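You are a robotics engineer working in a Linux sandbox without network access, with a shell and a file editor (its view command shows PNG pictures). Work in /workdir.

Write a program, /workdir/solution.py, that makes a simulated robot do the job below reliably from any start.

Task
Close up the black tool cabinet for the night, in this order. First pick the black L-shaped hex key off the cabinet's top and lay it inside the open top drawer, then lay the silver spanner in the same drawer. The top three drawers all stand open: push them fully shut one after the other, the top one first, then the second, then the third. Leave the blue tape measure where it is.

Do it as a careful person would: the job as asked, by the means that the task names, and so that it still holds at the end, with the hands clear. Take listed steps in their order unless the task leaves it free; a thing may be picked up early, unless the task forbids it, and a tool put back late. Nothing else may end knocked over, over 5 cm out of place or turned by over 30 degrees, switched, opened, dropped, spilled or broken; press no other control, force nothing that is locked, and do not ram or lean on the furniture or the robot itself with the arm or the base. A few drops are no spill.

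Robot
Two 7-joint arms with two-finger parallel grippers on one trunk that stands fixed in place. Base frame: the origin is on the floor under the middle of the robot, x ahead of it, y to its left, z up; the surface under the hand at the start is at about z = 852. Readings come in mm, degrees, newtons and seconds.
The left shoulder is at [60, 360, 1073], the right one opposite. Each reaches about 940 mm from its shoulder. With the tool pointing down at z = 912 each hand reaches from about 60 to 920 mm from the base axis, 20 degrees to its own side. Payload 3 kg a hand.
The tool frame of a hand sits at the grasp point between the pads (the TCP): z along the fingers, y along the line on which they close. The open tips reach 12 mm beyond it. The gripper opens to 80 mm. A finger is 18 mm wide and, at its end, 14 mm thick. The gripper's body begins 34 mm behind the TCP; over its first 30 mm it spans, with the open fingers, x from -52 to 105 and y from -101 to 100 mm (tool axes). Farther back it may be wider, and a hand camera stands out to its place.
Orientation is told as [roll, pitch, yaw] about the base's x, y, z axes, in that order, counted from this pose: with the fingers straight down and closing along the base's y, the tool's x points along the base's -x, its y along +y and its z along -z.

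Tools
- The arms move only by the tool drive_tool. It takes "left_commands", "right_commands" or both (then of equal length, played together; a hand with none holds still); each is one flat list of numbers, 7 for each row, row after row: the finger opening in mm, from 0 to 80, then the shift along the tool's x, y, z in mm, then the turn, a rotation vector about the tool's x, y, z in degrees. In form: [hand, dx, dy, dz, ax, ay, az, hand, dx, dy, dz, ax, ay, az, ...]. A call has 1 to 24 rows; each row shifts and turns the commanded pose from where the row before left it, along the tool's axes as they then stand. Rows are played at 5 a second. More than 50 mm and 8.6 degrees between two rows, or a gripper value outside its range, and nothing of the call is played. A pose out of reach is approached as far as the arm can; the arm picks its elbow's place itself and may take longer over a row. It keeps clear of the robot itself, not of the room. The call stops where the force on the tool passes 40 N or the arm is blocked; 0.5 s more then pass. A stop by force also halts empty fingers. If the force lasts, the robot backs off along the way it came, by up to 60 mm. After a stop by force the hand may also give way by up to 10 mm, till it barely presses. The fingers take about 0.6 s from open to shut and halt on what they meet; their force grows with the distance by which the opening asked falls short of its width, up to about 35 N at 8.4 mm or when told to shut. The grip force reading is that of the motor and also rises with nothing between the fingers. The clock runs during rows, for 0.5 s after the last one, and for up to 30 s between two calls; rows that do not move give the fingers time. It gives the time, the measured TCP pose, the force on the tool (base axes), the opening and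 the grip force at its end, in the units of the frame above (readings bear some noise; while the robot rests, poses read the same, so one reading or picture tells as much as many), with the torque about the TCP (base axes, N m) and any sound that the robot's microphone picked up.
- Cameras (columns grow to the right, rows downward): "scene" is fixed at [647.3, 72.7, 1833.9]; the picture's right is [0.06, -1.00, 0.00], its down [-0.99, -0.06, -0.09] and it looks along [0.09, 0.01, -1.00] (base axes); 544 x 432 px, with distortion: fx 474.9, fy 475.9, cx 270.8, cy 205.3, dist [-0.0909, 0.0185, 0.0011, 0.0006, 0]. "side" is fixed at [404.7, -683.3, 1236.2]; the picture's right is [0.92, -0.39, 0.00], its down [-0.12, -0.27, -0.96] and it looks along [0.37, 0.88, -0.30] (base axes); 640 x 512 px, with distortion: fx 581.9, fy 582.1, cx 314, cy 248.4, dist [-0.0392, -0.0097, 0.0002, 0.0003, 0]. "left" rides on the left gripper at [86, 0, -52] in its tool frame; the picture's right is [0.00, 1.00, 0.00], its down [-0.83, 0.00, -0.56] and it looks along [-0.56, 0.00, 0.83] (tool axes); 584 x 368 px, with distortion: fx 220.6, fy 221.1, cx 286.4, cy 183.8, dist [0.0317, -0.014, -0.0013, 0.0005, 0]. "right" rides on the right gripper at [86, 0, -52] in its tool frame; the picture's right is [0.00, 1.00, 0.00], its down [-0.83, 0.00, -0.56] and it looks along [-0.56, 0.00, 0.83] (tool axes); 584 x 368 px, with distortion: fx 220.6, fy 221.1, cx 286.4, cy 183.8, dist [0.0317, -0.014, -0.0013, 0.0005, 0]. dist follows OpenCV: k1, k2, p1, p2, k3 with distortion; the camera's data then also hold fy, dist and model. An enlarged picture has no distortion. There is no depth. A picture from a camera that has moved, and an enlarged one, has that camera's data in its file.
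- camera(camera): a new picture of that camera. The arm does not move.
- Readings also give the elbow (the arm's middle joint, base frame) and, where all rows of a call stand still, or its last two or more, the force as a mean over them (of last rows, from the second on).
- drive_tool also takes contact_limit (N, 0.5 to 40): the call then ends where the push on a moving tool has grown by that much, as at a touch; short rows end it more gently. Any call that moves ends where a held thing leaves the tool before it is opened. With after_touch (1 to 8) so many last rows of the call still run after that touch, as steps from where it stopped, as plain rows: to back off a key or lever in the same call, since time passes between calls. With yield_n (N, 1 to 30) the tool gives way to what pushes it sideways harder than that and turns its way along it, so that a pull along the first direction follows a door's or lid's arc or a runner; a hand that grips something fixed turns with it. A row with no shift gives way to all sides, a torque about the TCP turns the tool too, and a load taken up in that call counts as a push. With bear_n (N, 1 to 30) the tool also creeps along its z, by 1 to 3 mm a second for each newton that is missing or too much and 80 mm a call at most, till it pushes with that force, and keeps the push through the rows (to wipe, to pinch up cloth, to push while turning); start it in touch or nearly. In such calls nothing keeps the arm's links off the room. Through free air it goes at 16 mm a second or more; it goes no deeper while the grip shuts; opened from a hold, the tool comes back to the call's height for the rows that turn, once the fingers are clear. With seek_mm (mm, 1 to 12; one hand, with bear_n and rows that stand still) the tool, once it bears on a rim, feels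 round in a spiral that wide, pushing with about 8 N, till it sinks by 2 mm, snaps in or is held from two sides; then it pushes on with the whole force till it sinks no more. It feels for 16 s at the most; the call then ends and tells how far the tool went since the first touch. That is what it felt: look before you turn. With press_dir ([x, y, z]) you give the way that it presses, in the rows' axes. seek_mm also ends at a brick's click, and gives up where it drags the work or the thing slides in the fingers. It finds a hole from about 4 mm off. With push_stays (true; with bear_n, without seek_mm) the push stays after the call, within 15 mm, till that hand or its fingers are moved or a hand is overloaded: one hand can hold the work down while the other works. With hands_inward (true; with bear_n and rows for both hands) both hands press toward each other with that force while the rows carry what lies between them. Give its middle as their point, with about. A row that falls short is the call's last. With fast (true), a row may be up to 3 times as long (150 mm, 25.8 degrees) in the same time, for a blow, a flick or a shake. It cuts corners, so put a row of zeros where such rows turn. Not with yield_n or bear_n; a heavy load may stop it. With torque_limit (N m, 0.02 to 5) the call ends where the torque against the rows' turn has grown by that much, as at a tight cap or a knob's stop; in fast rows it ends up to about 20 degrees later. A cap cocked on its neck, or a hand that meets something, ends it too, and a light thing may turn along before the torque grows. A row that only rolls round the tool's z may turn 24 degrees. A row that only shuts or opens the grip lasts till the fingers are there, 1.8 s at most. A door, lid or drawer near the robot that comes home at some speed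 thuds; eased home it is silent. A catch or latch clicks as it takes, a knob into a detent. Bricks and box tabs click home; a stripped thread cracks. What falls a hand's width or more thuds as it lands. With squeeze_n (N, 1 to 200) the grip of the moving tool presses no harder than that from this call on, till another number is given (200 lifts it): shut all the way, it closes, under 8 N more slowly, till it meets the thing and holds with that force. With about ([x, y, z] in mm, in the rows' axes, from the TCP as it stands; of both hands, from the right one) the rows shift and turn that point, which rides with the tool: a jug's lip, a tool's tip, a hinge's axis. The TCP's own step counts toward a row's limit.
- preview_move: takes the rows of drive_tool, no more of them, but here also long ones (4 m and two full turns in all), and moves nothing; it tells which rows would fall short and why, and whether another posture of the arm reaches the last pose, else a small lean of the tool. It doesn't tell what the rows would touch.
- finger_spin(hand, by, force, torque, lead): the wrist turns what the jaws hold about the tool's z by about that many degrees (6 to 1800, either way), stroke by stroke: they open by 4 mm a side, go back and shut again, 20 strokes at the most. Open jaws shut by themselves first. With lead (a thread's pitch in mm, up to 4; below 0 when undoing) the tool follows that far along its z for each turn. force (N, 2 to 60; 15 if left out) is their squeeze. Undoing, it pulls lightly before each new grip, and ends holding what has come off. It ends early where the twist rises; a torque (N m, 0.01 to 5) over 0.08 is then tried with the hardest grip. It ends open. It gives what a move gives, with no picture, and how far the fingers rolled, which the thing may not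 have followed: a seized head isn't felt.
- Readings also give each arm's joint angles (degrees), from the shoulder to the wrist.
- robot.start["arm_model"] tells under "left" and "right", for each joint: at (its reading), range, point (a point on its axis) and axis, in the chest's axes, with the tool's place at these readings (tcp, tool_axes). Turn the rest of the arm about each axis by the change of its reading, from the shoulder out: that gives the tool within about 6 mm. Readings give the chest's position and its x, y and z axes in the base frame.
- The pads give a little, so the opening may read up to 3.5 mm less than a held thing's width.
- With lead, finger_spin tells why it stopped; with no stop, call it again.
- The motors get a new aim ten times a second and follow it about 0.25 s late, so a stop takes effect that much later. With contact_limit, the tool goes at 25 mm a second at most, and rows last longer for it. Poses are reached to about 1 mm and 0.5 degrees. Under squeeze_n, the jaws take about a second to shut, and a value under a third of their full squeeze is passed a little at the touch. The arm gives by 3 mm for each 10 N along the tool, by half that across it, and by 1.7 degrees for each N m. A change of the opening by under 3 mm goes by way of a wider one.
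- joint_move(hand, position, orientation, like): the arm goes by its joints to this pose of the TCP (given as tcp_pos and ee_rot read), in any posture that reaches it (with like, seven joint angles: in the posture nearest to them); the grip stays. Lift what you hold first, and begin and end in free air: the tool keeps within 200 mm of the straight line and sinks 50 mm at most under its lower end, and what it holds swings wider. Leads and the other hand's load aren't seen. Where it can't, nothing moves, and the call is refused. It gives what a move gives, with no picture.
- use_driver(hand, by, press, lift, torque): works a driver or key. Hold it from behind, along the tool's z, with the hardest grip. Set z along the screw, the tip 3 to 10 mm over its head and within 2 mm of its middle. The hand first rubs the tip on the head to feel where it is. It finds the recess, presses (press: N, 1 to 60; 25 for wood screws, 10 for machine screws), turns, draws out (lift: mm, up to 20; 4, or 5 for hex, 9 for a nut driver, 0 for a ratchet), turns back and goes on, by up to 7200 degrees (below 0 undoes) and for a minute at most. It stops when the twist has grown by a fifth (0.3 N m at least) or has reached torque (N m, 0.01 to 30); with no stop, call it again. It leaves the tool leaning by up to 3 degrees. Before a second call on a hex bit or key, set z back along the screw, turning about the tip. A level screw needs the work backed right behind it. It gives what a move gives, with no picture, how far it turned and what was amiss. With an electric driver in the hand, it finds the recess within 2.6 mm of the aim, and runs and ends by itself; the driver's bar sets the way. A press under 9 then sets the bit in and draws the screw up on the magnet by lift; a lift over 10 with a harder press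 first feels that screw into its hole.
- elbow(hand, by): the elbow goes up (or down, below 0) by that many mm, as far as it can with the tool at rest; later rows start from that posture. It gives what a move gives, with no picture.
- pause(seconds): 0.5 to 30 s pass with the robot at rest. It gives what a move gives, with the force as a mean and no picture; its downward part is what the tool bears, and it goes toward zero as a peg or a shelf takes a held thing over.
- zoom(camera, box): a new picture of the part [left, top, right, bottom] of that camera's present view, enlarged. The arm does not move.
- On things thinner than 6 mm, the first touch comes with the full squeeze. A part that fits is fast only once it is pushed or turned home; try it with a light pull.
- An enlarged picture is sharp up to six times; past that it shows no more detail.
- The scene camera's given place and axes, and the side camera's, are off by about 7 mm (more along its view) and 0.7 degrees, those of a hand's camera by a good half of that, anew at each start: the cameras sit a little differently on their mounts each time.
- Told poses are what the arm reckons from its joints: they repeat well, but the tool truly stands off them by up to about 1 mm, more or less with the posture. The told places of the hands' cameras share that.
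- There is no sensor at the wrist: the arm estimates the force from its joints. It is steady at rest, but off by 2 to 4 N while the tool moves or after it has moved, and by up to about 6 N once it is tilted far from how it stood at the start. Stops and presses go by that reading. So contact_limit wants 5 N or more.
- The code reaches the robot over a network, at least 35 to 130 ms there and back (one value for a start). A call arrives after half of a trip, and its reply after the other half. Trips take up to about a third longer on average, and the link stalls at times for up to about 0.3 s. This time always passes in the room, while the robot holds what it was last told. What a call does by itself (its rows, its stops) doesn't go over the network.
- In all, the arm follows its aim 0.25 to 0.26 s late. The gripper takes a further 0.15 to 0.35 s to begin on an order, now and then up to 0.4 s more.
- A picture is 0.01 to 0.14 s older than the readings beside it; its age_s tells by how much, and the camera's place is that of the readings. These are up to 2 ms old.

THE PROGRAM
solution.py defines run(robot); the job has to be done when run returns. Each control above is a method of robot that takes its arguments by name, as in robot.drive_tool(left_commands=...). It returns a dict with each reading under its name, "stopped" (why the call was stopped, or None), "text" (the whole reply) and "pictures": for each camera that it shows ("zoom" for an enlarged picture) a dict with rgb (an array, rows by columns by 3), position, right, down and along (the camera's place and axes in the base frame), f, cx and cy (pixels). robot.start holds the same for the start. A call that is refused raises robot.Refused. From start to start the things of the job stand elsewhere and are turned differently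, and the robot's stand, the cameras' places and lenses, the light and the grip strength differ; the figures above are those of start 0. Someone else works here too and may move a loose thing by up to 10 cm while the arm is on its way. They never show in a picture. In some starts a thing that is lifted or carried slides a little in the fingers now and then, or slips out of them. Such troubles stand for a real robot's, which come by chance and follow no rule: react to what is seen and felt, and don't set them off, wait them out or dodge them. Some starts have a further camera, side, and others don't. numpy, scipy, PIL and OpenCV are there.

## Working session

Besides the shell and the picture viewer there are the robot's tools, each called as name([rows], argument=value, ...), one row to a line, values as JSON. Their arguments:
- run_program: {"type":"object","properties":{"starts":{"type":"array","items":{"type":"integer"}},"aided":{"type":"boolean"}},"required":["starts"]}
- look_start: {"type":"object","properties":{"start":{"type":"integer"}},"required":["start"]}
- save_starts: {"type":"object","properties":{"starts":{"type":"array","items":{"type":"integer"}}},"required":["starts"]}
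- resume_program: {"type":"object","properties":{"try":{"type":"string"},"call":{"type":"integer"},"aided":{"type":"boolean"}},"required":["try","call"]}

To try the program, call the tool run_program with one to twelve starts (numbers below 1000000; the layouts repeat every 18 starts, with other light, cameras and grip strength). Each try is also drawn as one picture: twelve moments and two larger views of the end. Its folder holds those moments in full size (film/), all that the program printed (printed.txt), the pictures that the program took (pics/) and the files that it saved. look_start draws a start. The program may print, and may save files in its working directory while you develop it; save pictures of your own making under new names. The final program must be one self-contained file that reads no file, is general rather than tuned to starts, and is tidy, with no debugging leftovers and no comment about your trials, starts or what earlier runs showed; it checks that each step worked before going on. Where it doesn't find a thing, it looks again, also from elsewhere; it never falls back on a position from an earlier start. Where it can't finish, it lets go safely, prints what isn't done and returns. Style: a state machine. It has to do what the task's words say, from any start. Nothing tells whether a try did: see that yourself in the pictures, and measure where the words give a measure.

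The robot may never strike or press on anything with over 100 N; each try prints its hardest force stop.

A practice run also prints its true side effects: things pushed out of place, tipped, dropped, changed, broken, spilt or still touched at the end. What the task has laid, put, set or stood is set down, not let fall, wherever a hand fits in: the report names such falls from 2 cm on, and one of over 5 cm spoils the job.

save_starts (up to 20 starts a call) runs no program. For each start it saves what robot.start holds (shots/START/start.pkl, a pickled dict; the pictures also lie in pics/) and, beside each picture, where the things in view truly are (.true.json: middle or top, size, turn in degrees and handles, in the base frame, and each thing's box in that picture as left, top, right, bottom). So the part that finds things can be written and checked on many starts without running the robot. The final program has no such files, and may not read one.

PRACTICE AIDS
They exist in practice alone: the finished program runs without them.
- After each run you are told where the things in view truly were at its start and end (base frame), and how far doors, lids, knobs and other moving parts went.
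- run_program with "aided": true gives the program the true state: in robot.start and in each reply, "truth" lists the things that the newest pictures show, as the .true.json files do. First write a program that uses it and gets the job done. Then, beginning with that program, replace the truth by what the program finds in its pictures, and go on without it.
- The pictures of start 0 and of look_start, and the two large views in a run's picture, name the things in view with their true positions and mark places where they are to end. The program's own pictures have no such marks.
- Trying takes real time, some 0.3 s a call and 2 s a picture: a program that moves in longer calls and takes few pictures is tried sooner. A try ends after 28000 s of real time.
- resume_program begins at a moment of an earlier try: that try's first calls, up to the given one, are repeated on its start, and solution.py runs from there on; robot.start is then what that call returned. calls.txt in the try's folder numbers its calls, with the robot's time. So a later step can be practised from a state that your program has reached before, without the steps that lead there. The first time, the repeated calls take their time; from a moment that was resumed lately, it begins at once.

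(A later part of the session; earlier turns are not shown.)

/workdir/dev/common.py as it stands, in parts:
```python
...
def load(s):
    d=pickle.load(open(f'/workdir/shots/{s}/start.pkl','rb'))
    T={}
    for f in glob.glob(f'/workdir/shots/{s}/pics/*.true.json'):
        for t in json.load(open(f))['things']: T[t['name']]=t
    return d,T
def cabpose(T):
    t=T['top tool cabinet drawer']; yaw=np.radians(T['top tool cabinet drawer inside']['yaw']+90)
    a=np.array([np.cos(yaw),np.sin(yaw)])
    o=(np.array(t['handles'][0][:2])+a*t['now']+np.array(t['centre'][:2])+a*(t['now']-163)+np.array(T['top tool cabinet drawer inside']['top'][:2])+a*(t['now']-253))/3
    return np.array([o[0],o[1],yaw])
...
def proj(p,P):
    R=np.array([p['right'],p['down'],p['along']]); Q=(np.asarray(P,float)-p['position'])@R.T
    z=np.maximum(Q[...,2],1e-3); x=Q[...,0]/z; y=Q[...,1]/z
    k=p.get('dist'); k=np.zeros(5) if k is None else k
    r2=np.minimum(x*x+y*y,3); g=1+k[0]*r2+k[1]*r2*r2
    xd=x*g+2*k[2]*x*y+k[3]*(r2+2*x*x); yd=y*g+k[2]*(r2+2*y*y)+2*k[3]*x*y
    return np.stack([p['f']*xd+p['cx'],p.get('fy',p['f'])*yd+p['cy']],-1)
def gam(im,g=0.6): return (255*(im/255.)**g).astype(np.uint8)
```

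```bash
cd /workdir; ls -R runs/002_start3 | head -60; cut -c1-330 runs/002_start3/printed.txt | grep -v "^left_\|^right_\|^chest"; cat runs/002_start3/calls.txt | cut -c1-150
```

```text
runs/002_start3:
calls.txt
film
film.png
front.pkl
g0.pkl
g90.pkl
handle.pkl
l1.pkl
l1z.pkl
lower.pkl
lz.pkl
pics
printed.txt
solution.py
top.pkl

runs/002_start3/film:
00_0s.png
01_0s.png
02_7s.png
03_7s.png
04_7s.png
05_13s.png
06_13s.png
07_18s.png
08_18s.png
09_18s.png
10_18s.png
11_18s.png

runs/002_start3/pics:
000_left.json
000_left.png
000_right.json
000_right.png
000_scene.json
000_scene.png
000_side.json
000_side.png
001_zoom.json
001_zoom.png
002_zoom.json
002_zoom.png
003_zoom.json
003_zoom.png
004_zoom.json
004_zoom.png
005_zoom.json
005_zoom.png
007_side.json
007_side.png
010_side.json
010_side.png
017_left.json
017_left.png
018_zoom.json
018_zoom.png
4.65 times; it has an f, cx and cy of its own
{'position': array([ 501.3, 1163. , 1256.2]), 'right': array([-0.9935, -0.114 ,  0.    ]), 'down': array([-0.0179,  0.1558, -0.9876]), 'along': array([ 0.1126, -0.9812, -0.1568]), 'f': 2867.6, 'cx': 175.4, 'cy': -7.5, 'age_s': 0.019, 'rgb': (512, 640, 3)}
['stopped', 'text', '4.65 times; it has an f, cx and cy of its own', 'truth', 'pictures']
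1.30 times; it has an f, cx and cy of its own
{'position': array([ 667.1, -214.1, 1936.3]), 'right': array([ 0.9847, -0.1743,  0.    ]), 'down': array([-0.1675, -0.9468, -0.2748]), 'along': array([ 0.0479,  0.2706, -0.9615]), 'f': 539.6, 'cx': 150.0, 'cy': 183.7, 'age_s': 0.018, 'rgb': (435, 544, 3)}
1.41 times; it has an f, cx and cy of its own
{'position': array([ 270.4,  656.7, 1197.3]), 'right': array([-0.0011,  1.    ,  0.0019]), 'down': array([ 8.279e-01, -2.000e-04,  5.609e-01]), 'along': array([ 0.5609,  0.0023, -0.8279]), 'f': 310.1, 'cx': 287.3, 'cy': 116.8, 'age_s': 0.019, 'rgb': (372, 584, 3)}
left to [ 560  450 1100] t 3.4 [559.2, 450.8, 1100.4] [0.0, 0.0, 0.0] [0.8, 1.1, 0.9] [-30.2, -8.6, 19.0, 123.5, 3.1, 64.6, -12.8] None []
t: 3.4
left joints allow a turn about the tool's z of: [190.0, -130.0]
['stopped', 'text', 't', 'left_tcp_pos', 'left_ee_rot', 'left_wrist_force', 'left_moment', 'left_finger_gap', 'left_gripper_force', 'left_joint angles', 'left_elbow', 'right_tcp_pos', 'right_ee_rot', 'right_wrist_force', 'right_moment', 'right_finger_gap', 'right_gripper_force', 'right_joint angles', 'right_elbow', "left joints 
taken
left to [ 560  450 1100] t 7.2 [560.5, 449.1, 1100.7] [0.1, -0.3, 89.8] [-0.3, 1.7, -0.3] [-34.4, -8.7, 23.3, 123.2, 3.5, 64.8, 77.0] None []
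left to [ 560  450 1100] t 10.3 [560.3, 450.3, 1099.2] [-0.1, 0.0, -0.2] [-0.3, 2.2, 0.0] [-30.9, -8.4, 19.8, 123.5, 3.2, 64.5, -12.9] None []
{'stopped': None, 'text': 'every row is in reach', 'every row is in reach': '', 'truth': [{'name': 'large hex key', 'centre': [918.0, 264.0, 965.0], 'size': [109.0, 45.0, 9.0], 'yaw': 133.0, 'tilt': 0, 'foot_top_z': [960.0, 969.0]}, {'name': 'top tool cabinet drawer inside', 'top': [781.0, 0.0, 852.0], 'size': [600.0, 402.0], 'y
{'stopped': None, 'text': 'left hand would fall short: row 1 (row 1: the arm is stretched; short by 120.0 mm and 0.0 degrees; no clear posture reaches the last pose from here)', 'left hand would fall short': 'row 1 (row 1: the arm is stretched; short by 120.0 mm and 0.0 degrees; no clear posture reaches the last pose from here)'
{'stopped': None, 'text': 'left hand would fall short: row 1, 2 (row 1: the arm is stretched; short by 9.0 mm and 0.0 degrees; no clear posture reaches the last pose from here; it does with the tool turned by [5.0, -30.0, 0.0] degrees about the base axes)', 'left hand would fall short': 'row 1, 2 (row 1: the arm is stretched; sh
left to [ 700  250 1100] t 12.6 [701.3, 251.7, 1101.9] [-0.3, -0.1, 0.2] [0.7, 1.4, 0.1] [-14.9, 19.0, 28.7, 91.2, -9.2, 72.0, 15.4] None []
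left to [ 850  250 1100] t 14.5 [821.3, 250.4, 1099.6] [-0.4, -0.2, 0.5] [-0.8, 2.1, 1.0] [1.7, 57.2, 22.4, 27.2, -18.6, 97.0, 12.3] None []
left to [ 900  250 1100] t 15.3 [821.2, 250.1, 1099.5] [-0.4, -0.2, 0.5] [-0.8, 1.8, 1.6] [1.7, 57.2, 22.4, 27.1, -18.5, 97.1, 12.3] None []
left to [ 700  250 1100] t 17.8 [700.3, 250.7, 1099.9] [-0.4, -0.2, 0.5] [-0.2, 0.8, 0.1] [-17.9, 19.4, 32.2, 91.7, -10.4, 71.7, 16.6] None []
1 0.1 s zoom
2 0.2 s zoom
3 0.3 s zoom
4 0.3 s zoom
5 0.4 s zoom
6 3.4 s drive_tool
7 3.5 s camera
8 7.2 s drive_tool
9 7.3 s camera
10 10.3 s drive_tool
11 10.4 s preview_move
12 10.5 s preview_move
13 10.6 s preview_move
14 12.6 s drive_tool
15 12.6 s camera
16 12.7 s zoom
17 14.5 s drive_tool
18 15.3 s drive_tool
19 17.8 s drive_tool
```

```bash
cd /workdir/dev; cat > show.py <<'E'
from common import *
out=sys.argv[1]; ncol=int(sys.argv[2]); ims=[]
for f in sys.argv[3:]:
    im=gam(cv2.imread(f)); cv2.putText(im,f.split('/')[-1][:-4],(5,20),0,.6,(0,255,255),1); ims.append(im)
H=max(i.shape[0] for i in ims); W=max(i.shape[1] for i in ims)
ims=[np.pad(i,((0,H-i.shape[0]),(0,W-i.shape[1]),(0,0))) for i in ims]
while len(ims)%ncol: ims.append(ims[0]*0)
cv2.imwrite(out,np.vstack([np.hstack(ims[i:i+ncol]) for i in range(0,len(ims),ncol)]))
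E
P=../runs/002_start3/pics; python3 show.py m1.png 3 $P/001_zoom.png $P/002_zoom.png $P/003_zoom.png $P/007_side.png $P/010_side.png $P/018_zoom.png
```

```text
(no output)
```

View /workdir/dev/m1.png

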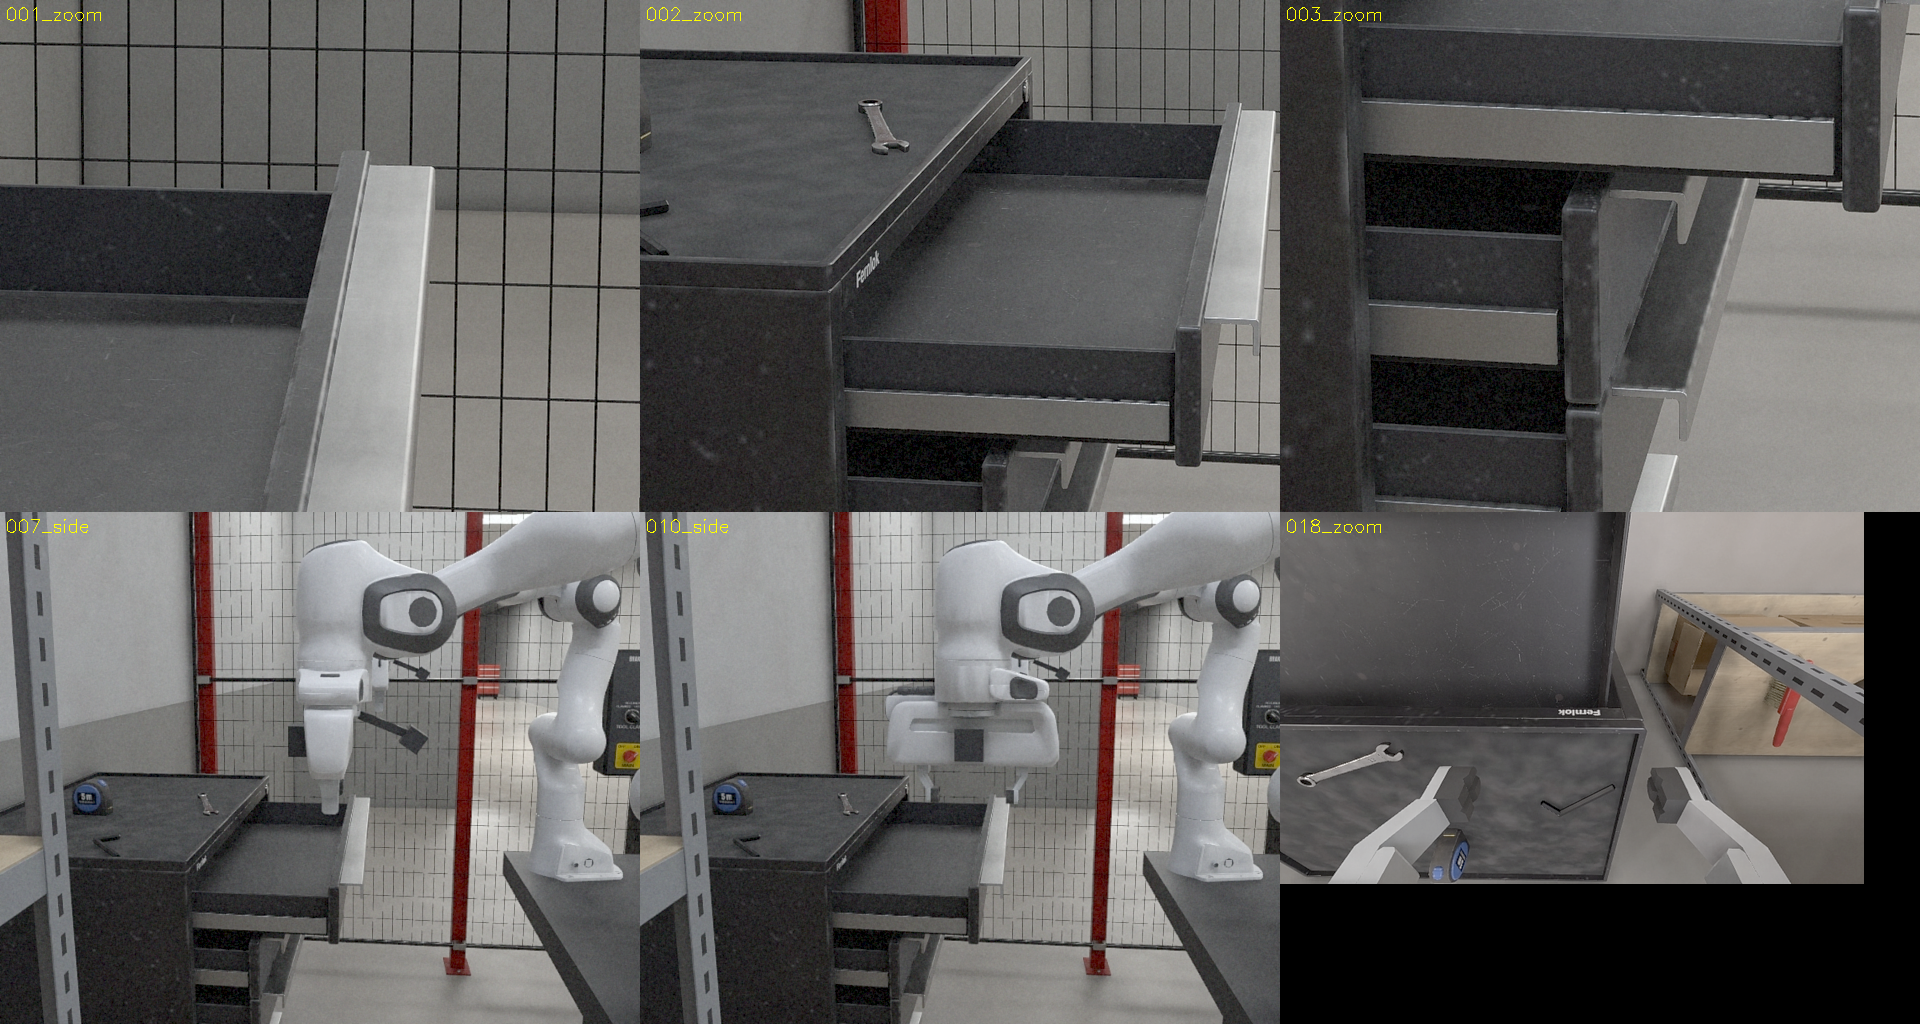

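```bash
cd /workdir/dev; cat > rect2.py <<'E'
from common import *
def grid(p,fn,xr,yr,sc,tick):
    X,Y=np.meshgrid(np.arange(xr[0],xr[1],1/sc),np.arange(yr[1],yr[0],-1/sc))
    uv=proj(p,fn(X,Y)).astype(np.float32)
    im=gam(cv2.remap(p['rgb'],uv[...,0],uv[...,1],cv2.INTER_CUBIC),.5)[:,:,::-1].copy(); o=im.copy()
    for x in range(-(-xr[0]//tick)*tick,xr[1],tick):
        c=int((x-xr[0])*sc); cv2.line(o,(c,0),(c,9999),(0,255,255),1); cv2.putText(im,str(x),(c+1,12),0,.35,(0,255,255))
    for y in range(-(-yr[0]//tick)*tick,yr[1],tick):
        c=int((yr[1]-y)*sc); cv2.line(o,(0,c),(9999,c),(0,255,255),1); cv2.putText(im,str(y),(1,c-1),0,.35,(0,255,255))
    return cv2.addWeighted(im,.85,o,.15,0)
def tile(ims,ncol):
    H=max(i.shape[0] for i in ims); W=max(i.shape[1] for i in ims)
    ims=[np.pad(i,((0,H-i.shape[0]),(0,W-i.shape[1]),(0,0))) for i in ims]
    while len(ims)%ncol: ims.append(ims[0]*0)
    return np.vstack([np.hstack(ims[i:i+ncol]) for i in range(0,len(ims),ncol)])
if __name__=='__main__':
    L=lambda n: pickle.load(open(f'../runs/002_start3/{n}.pkl','rb'))
    ims=[]
    for n in ['g0','g90']:
        p,st=L(n); t=st['left_tcp_pos']
        ims.append(grid(p,lambda X,Y:np.stack([t[0]-X,X*0+t[1],t[2]+Y],-1),(-140,260),(-40,340),2,20))
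    p,_=L('front')
    for b in (295,340):
        ims.append(grid(p,lambda X,Y:np.stack([748-X,X*0+b,Y],-1),(-70,250),(790,1000),2.5,20))
    cv2.imwrite('m1.png',tile(ims,2))
E
python3 rect2.py
```

```text
(no output)
```

View /workdir/dev/m1.png

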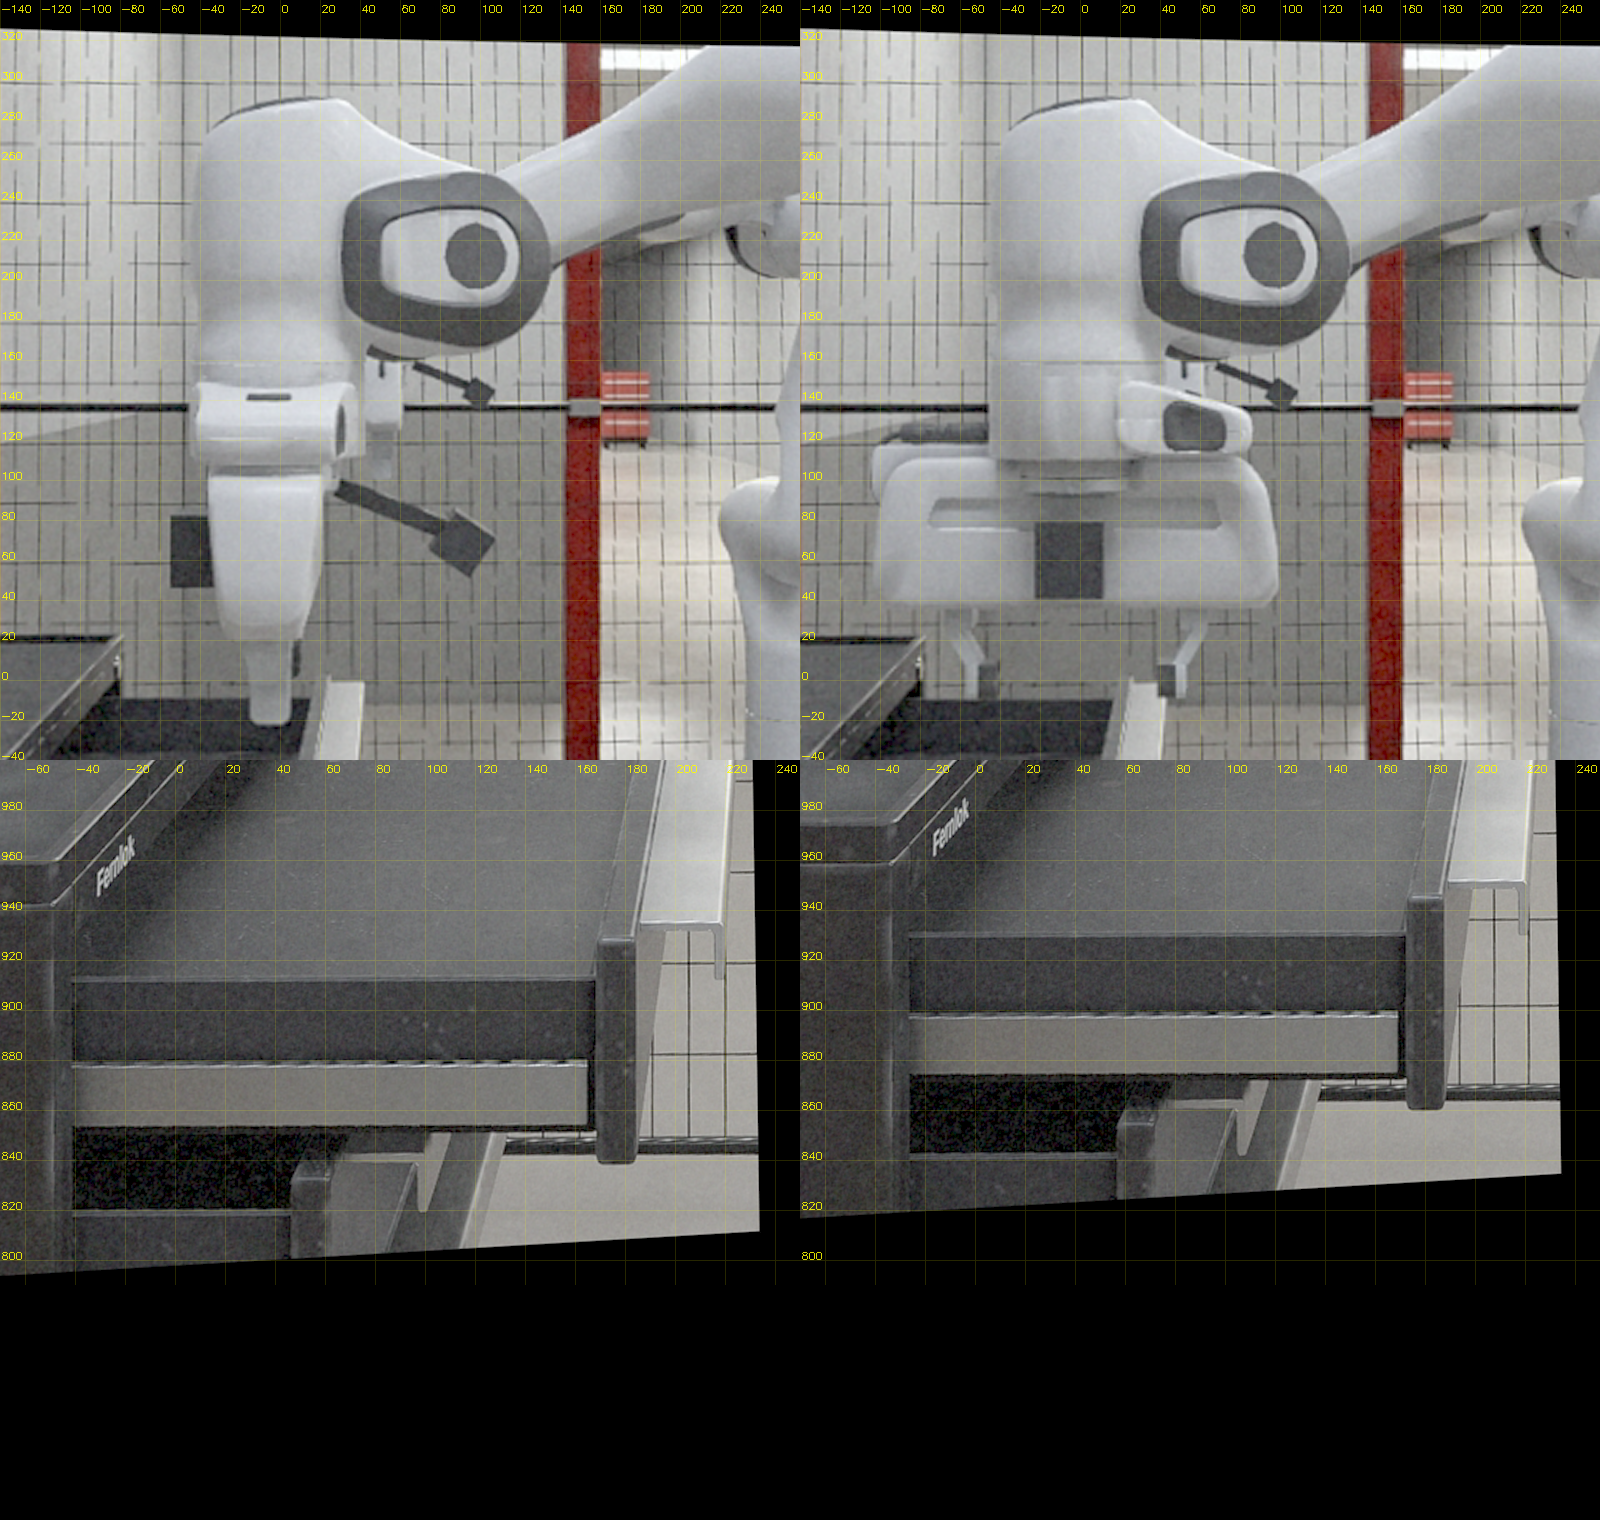

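```bash
cd /workdir/dev; cat > rect3.py <<'E'
from rect2 import *
ims=[]
for s,cam,z in [(9,'left',0),(2,'left',0),(5,'right',0),(15,'scene',0),(15,'right',0),(5,'scene',0)]:
    d,T=load(s); pose=cabpose(T); p=d['pictures'][cam]
    ims.append(grid(p,lambda X,Y:c2w(pose,np.stack([Y+32,-X,X*0+z],-1)),(-1600,1600),(-1400,800),.2,200))
cv2.imwrite('m1.png',tile(ims,3))
E
python3 rect3.py
```

```text
(no output)
```

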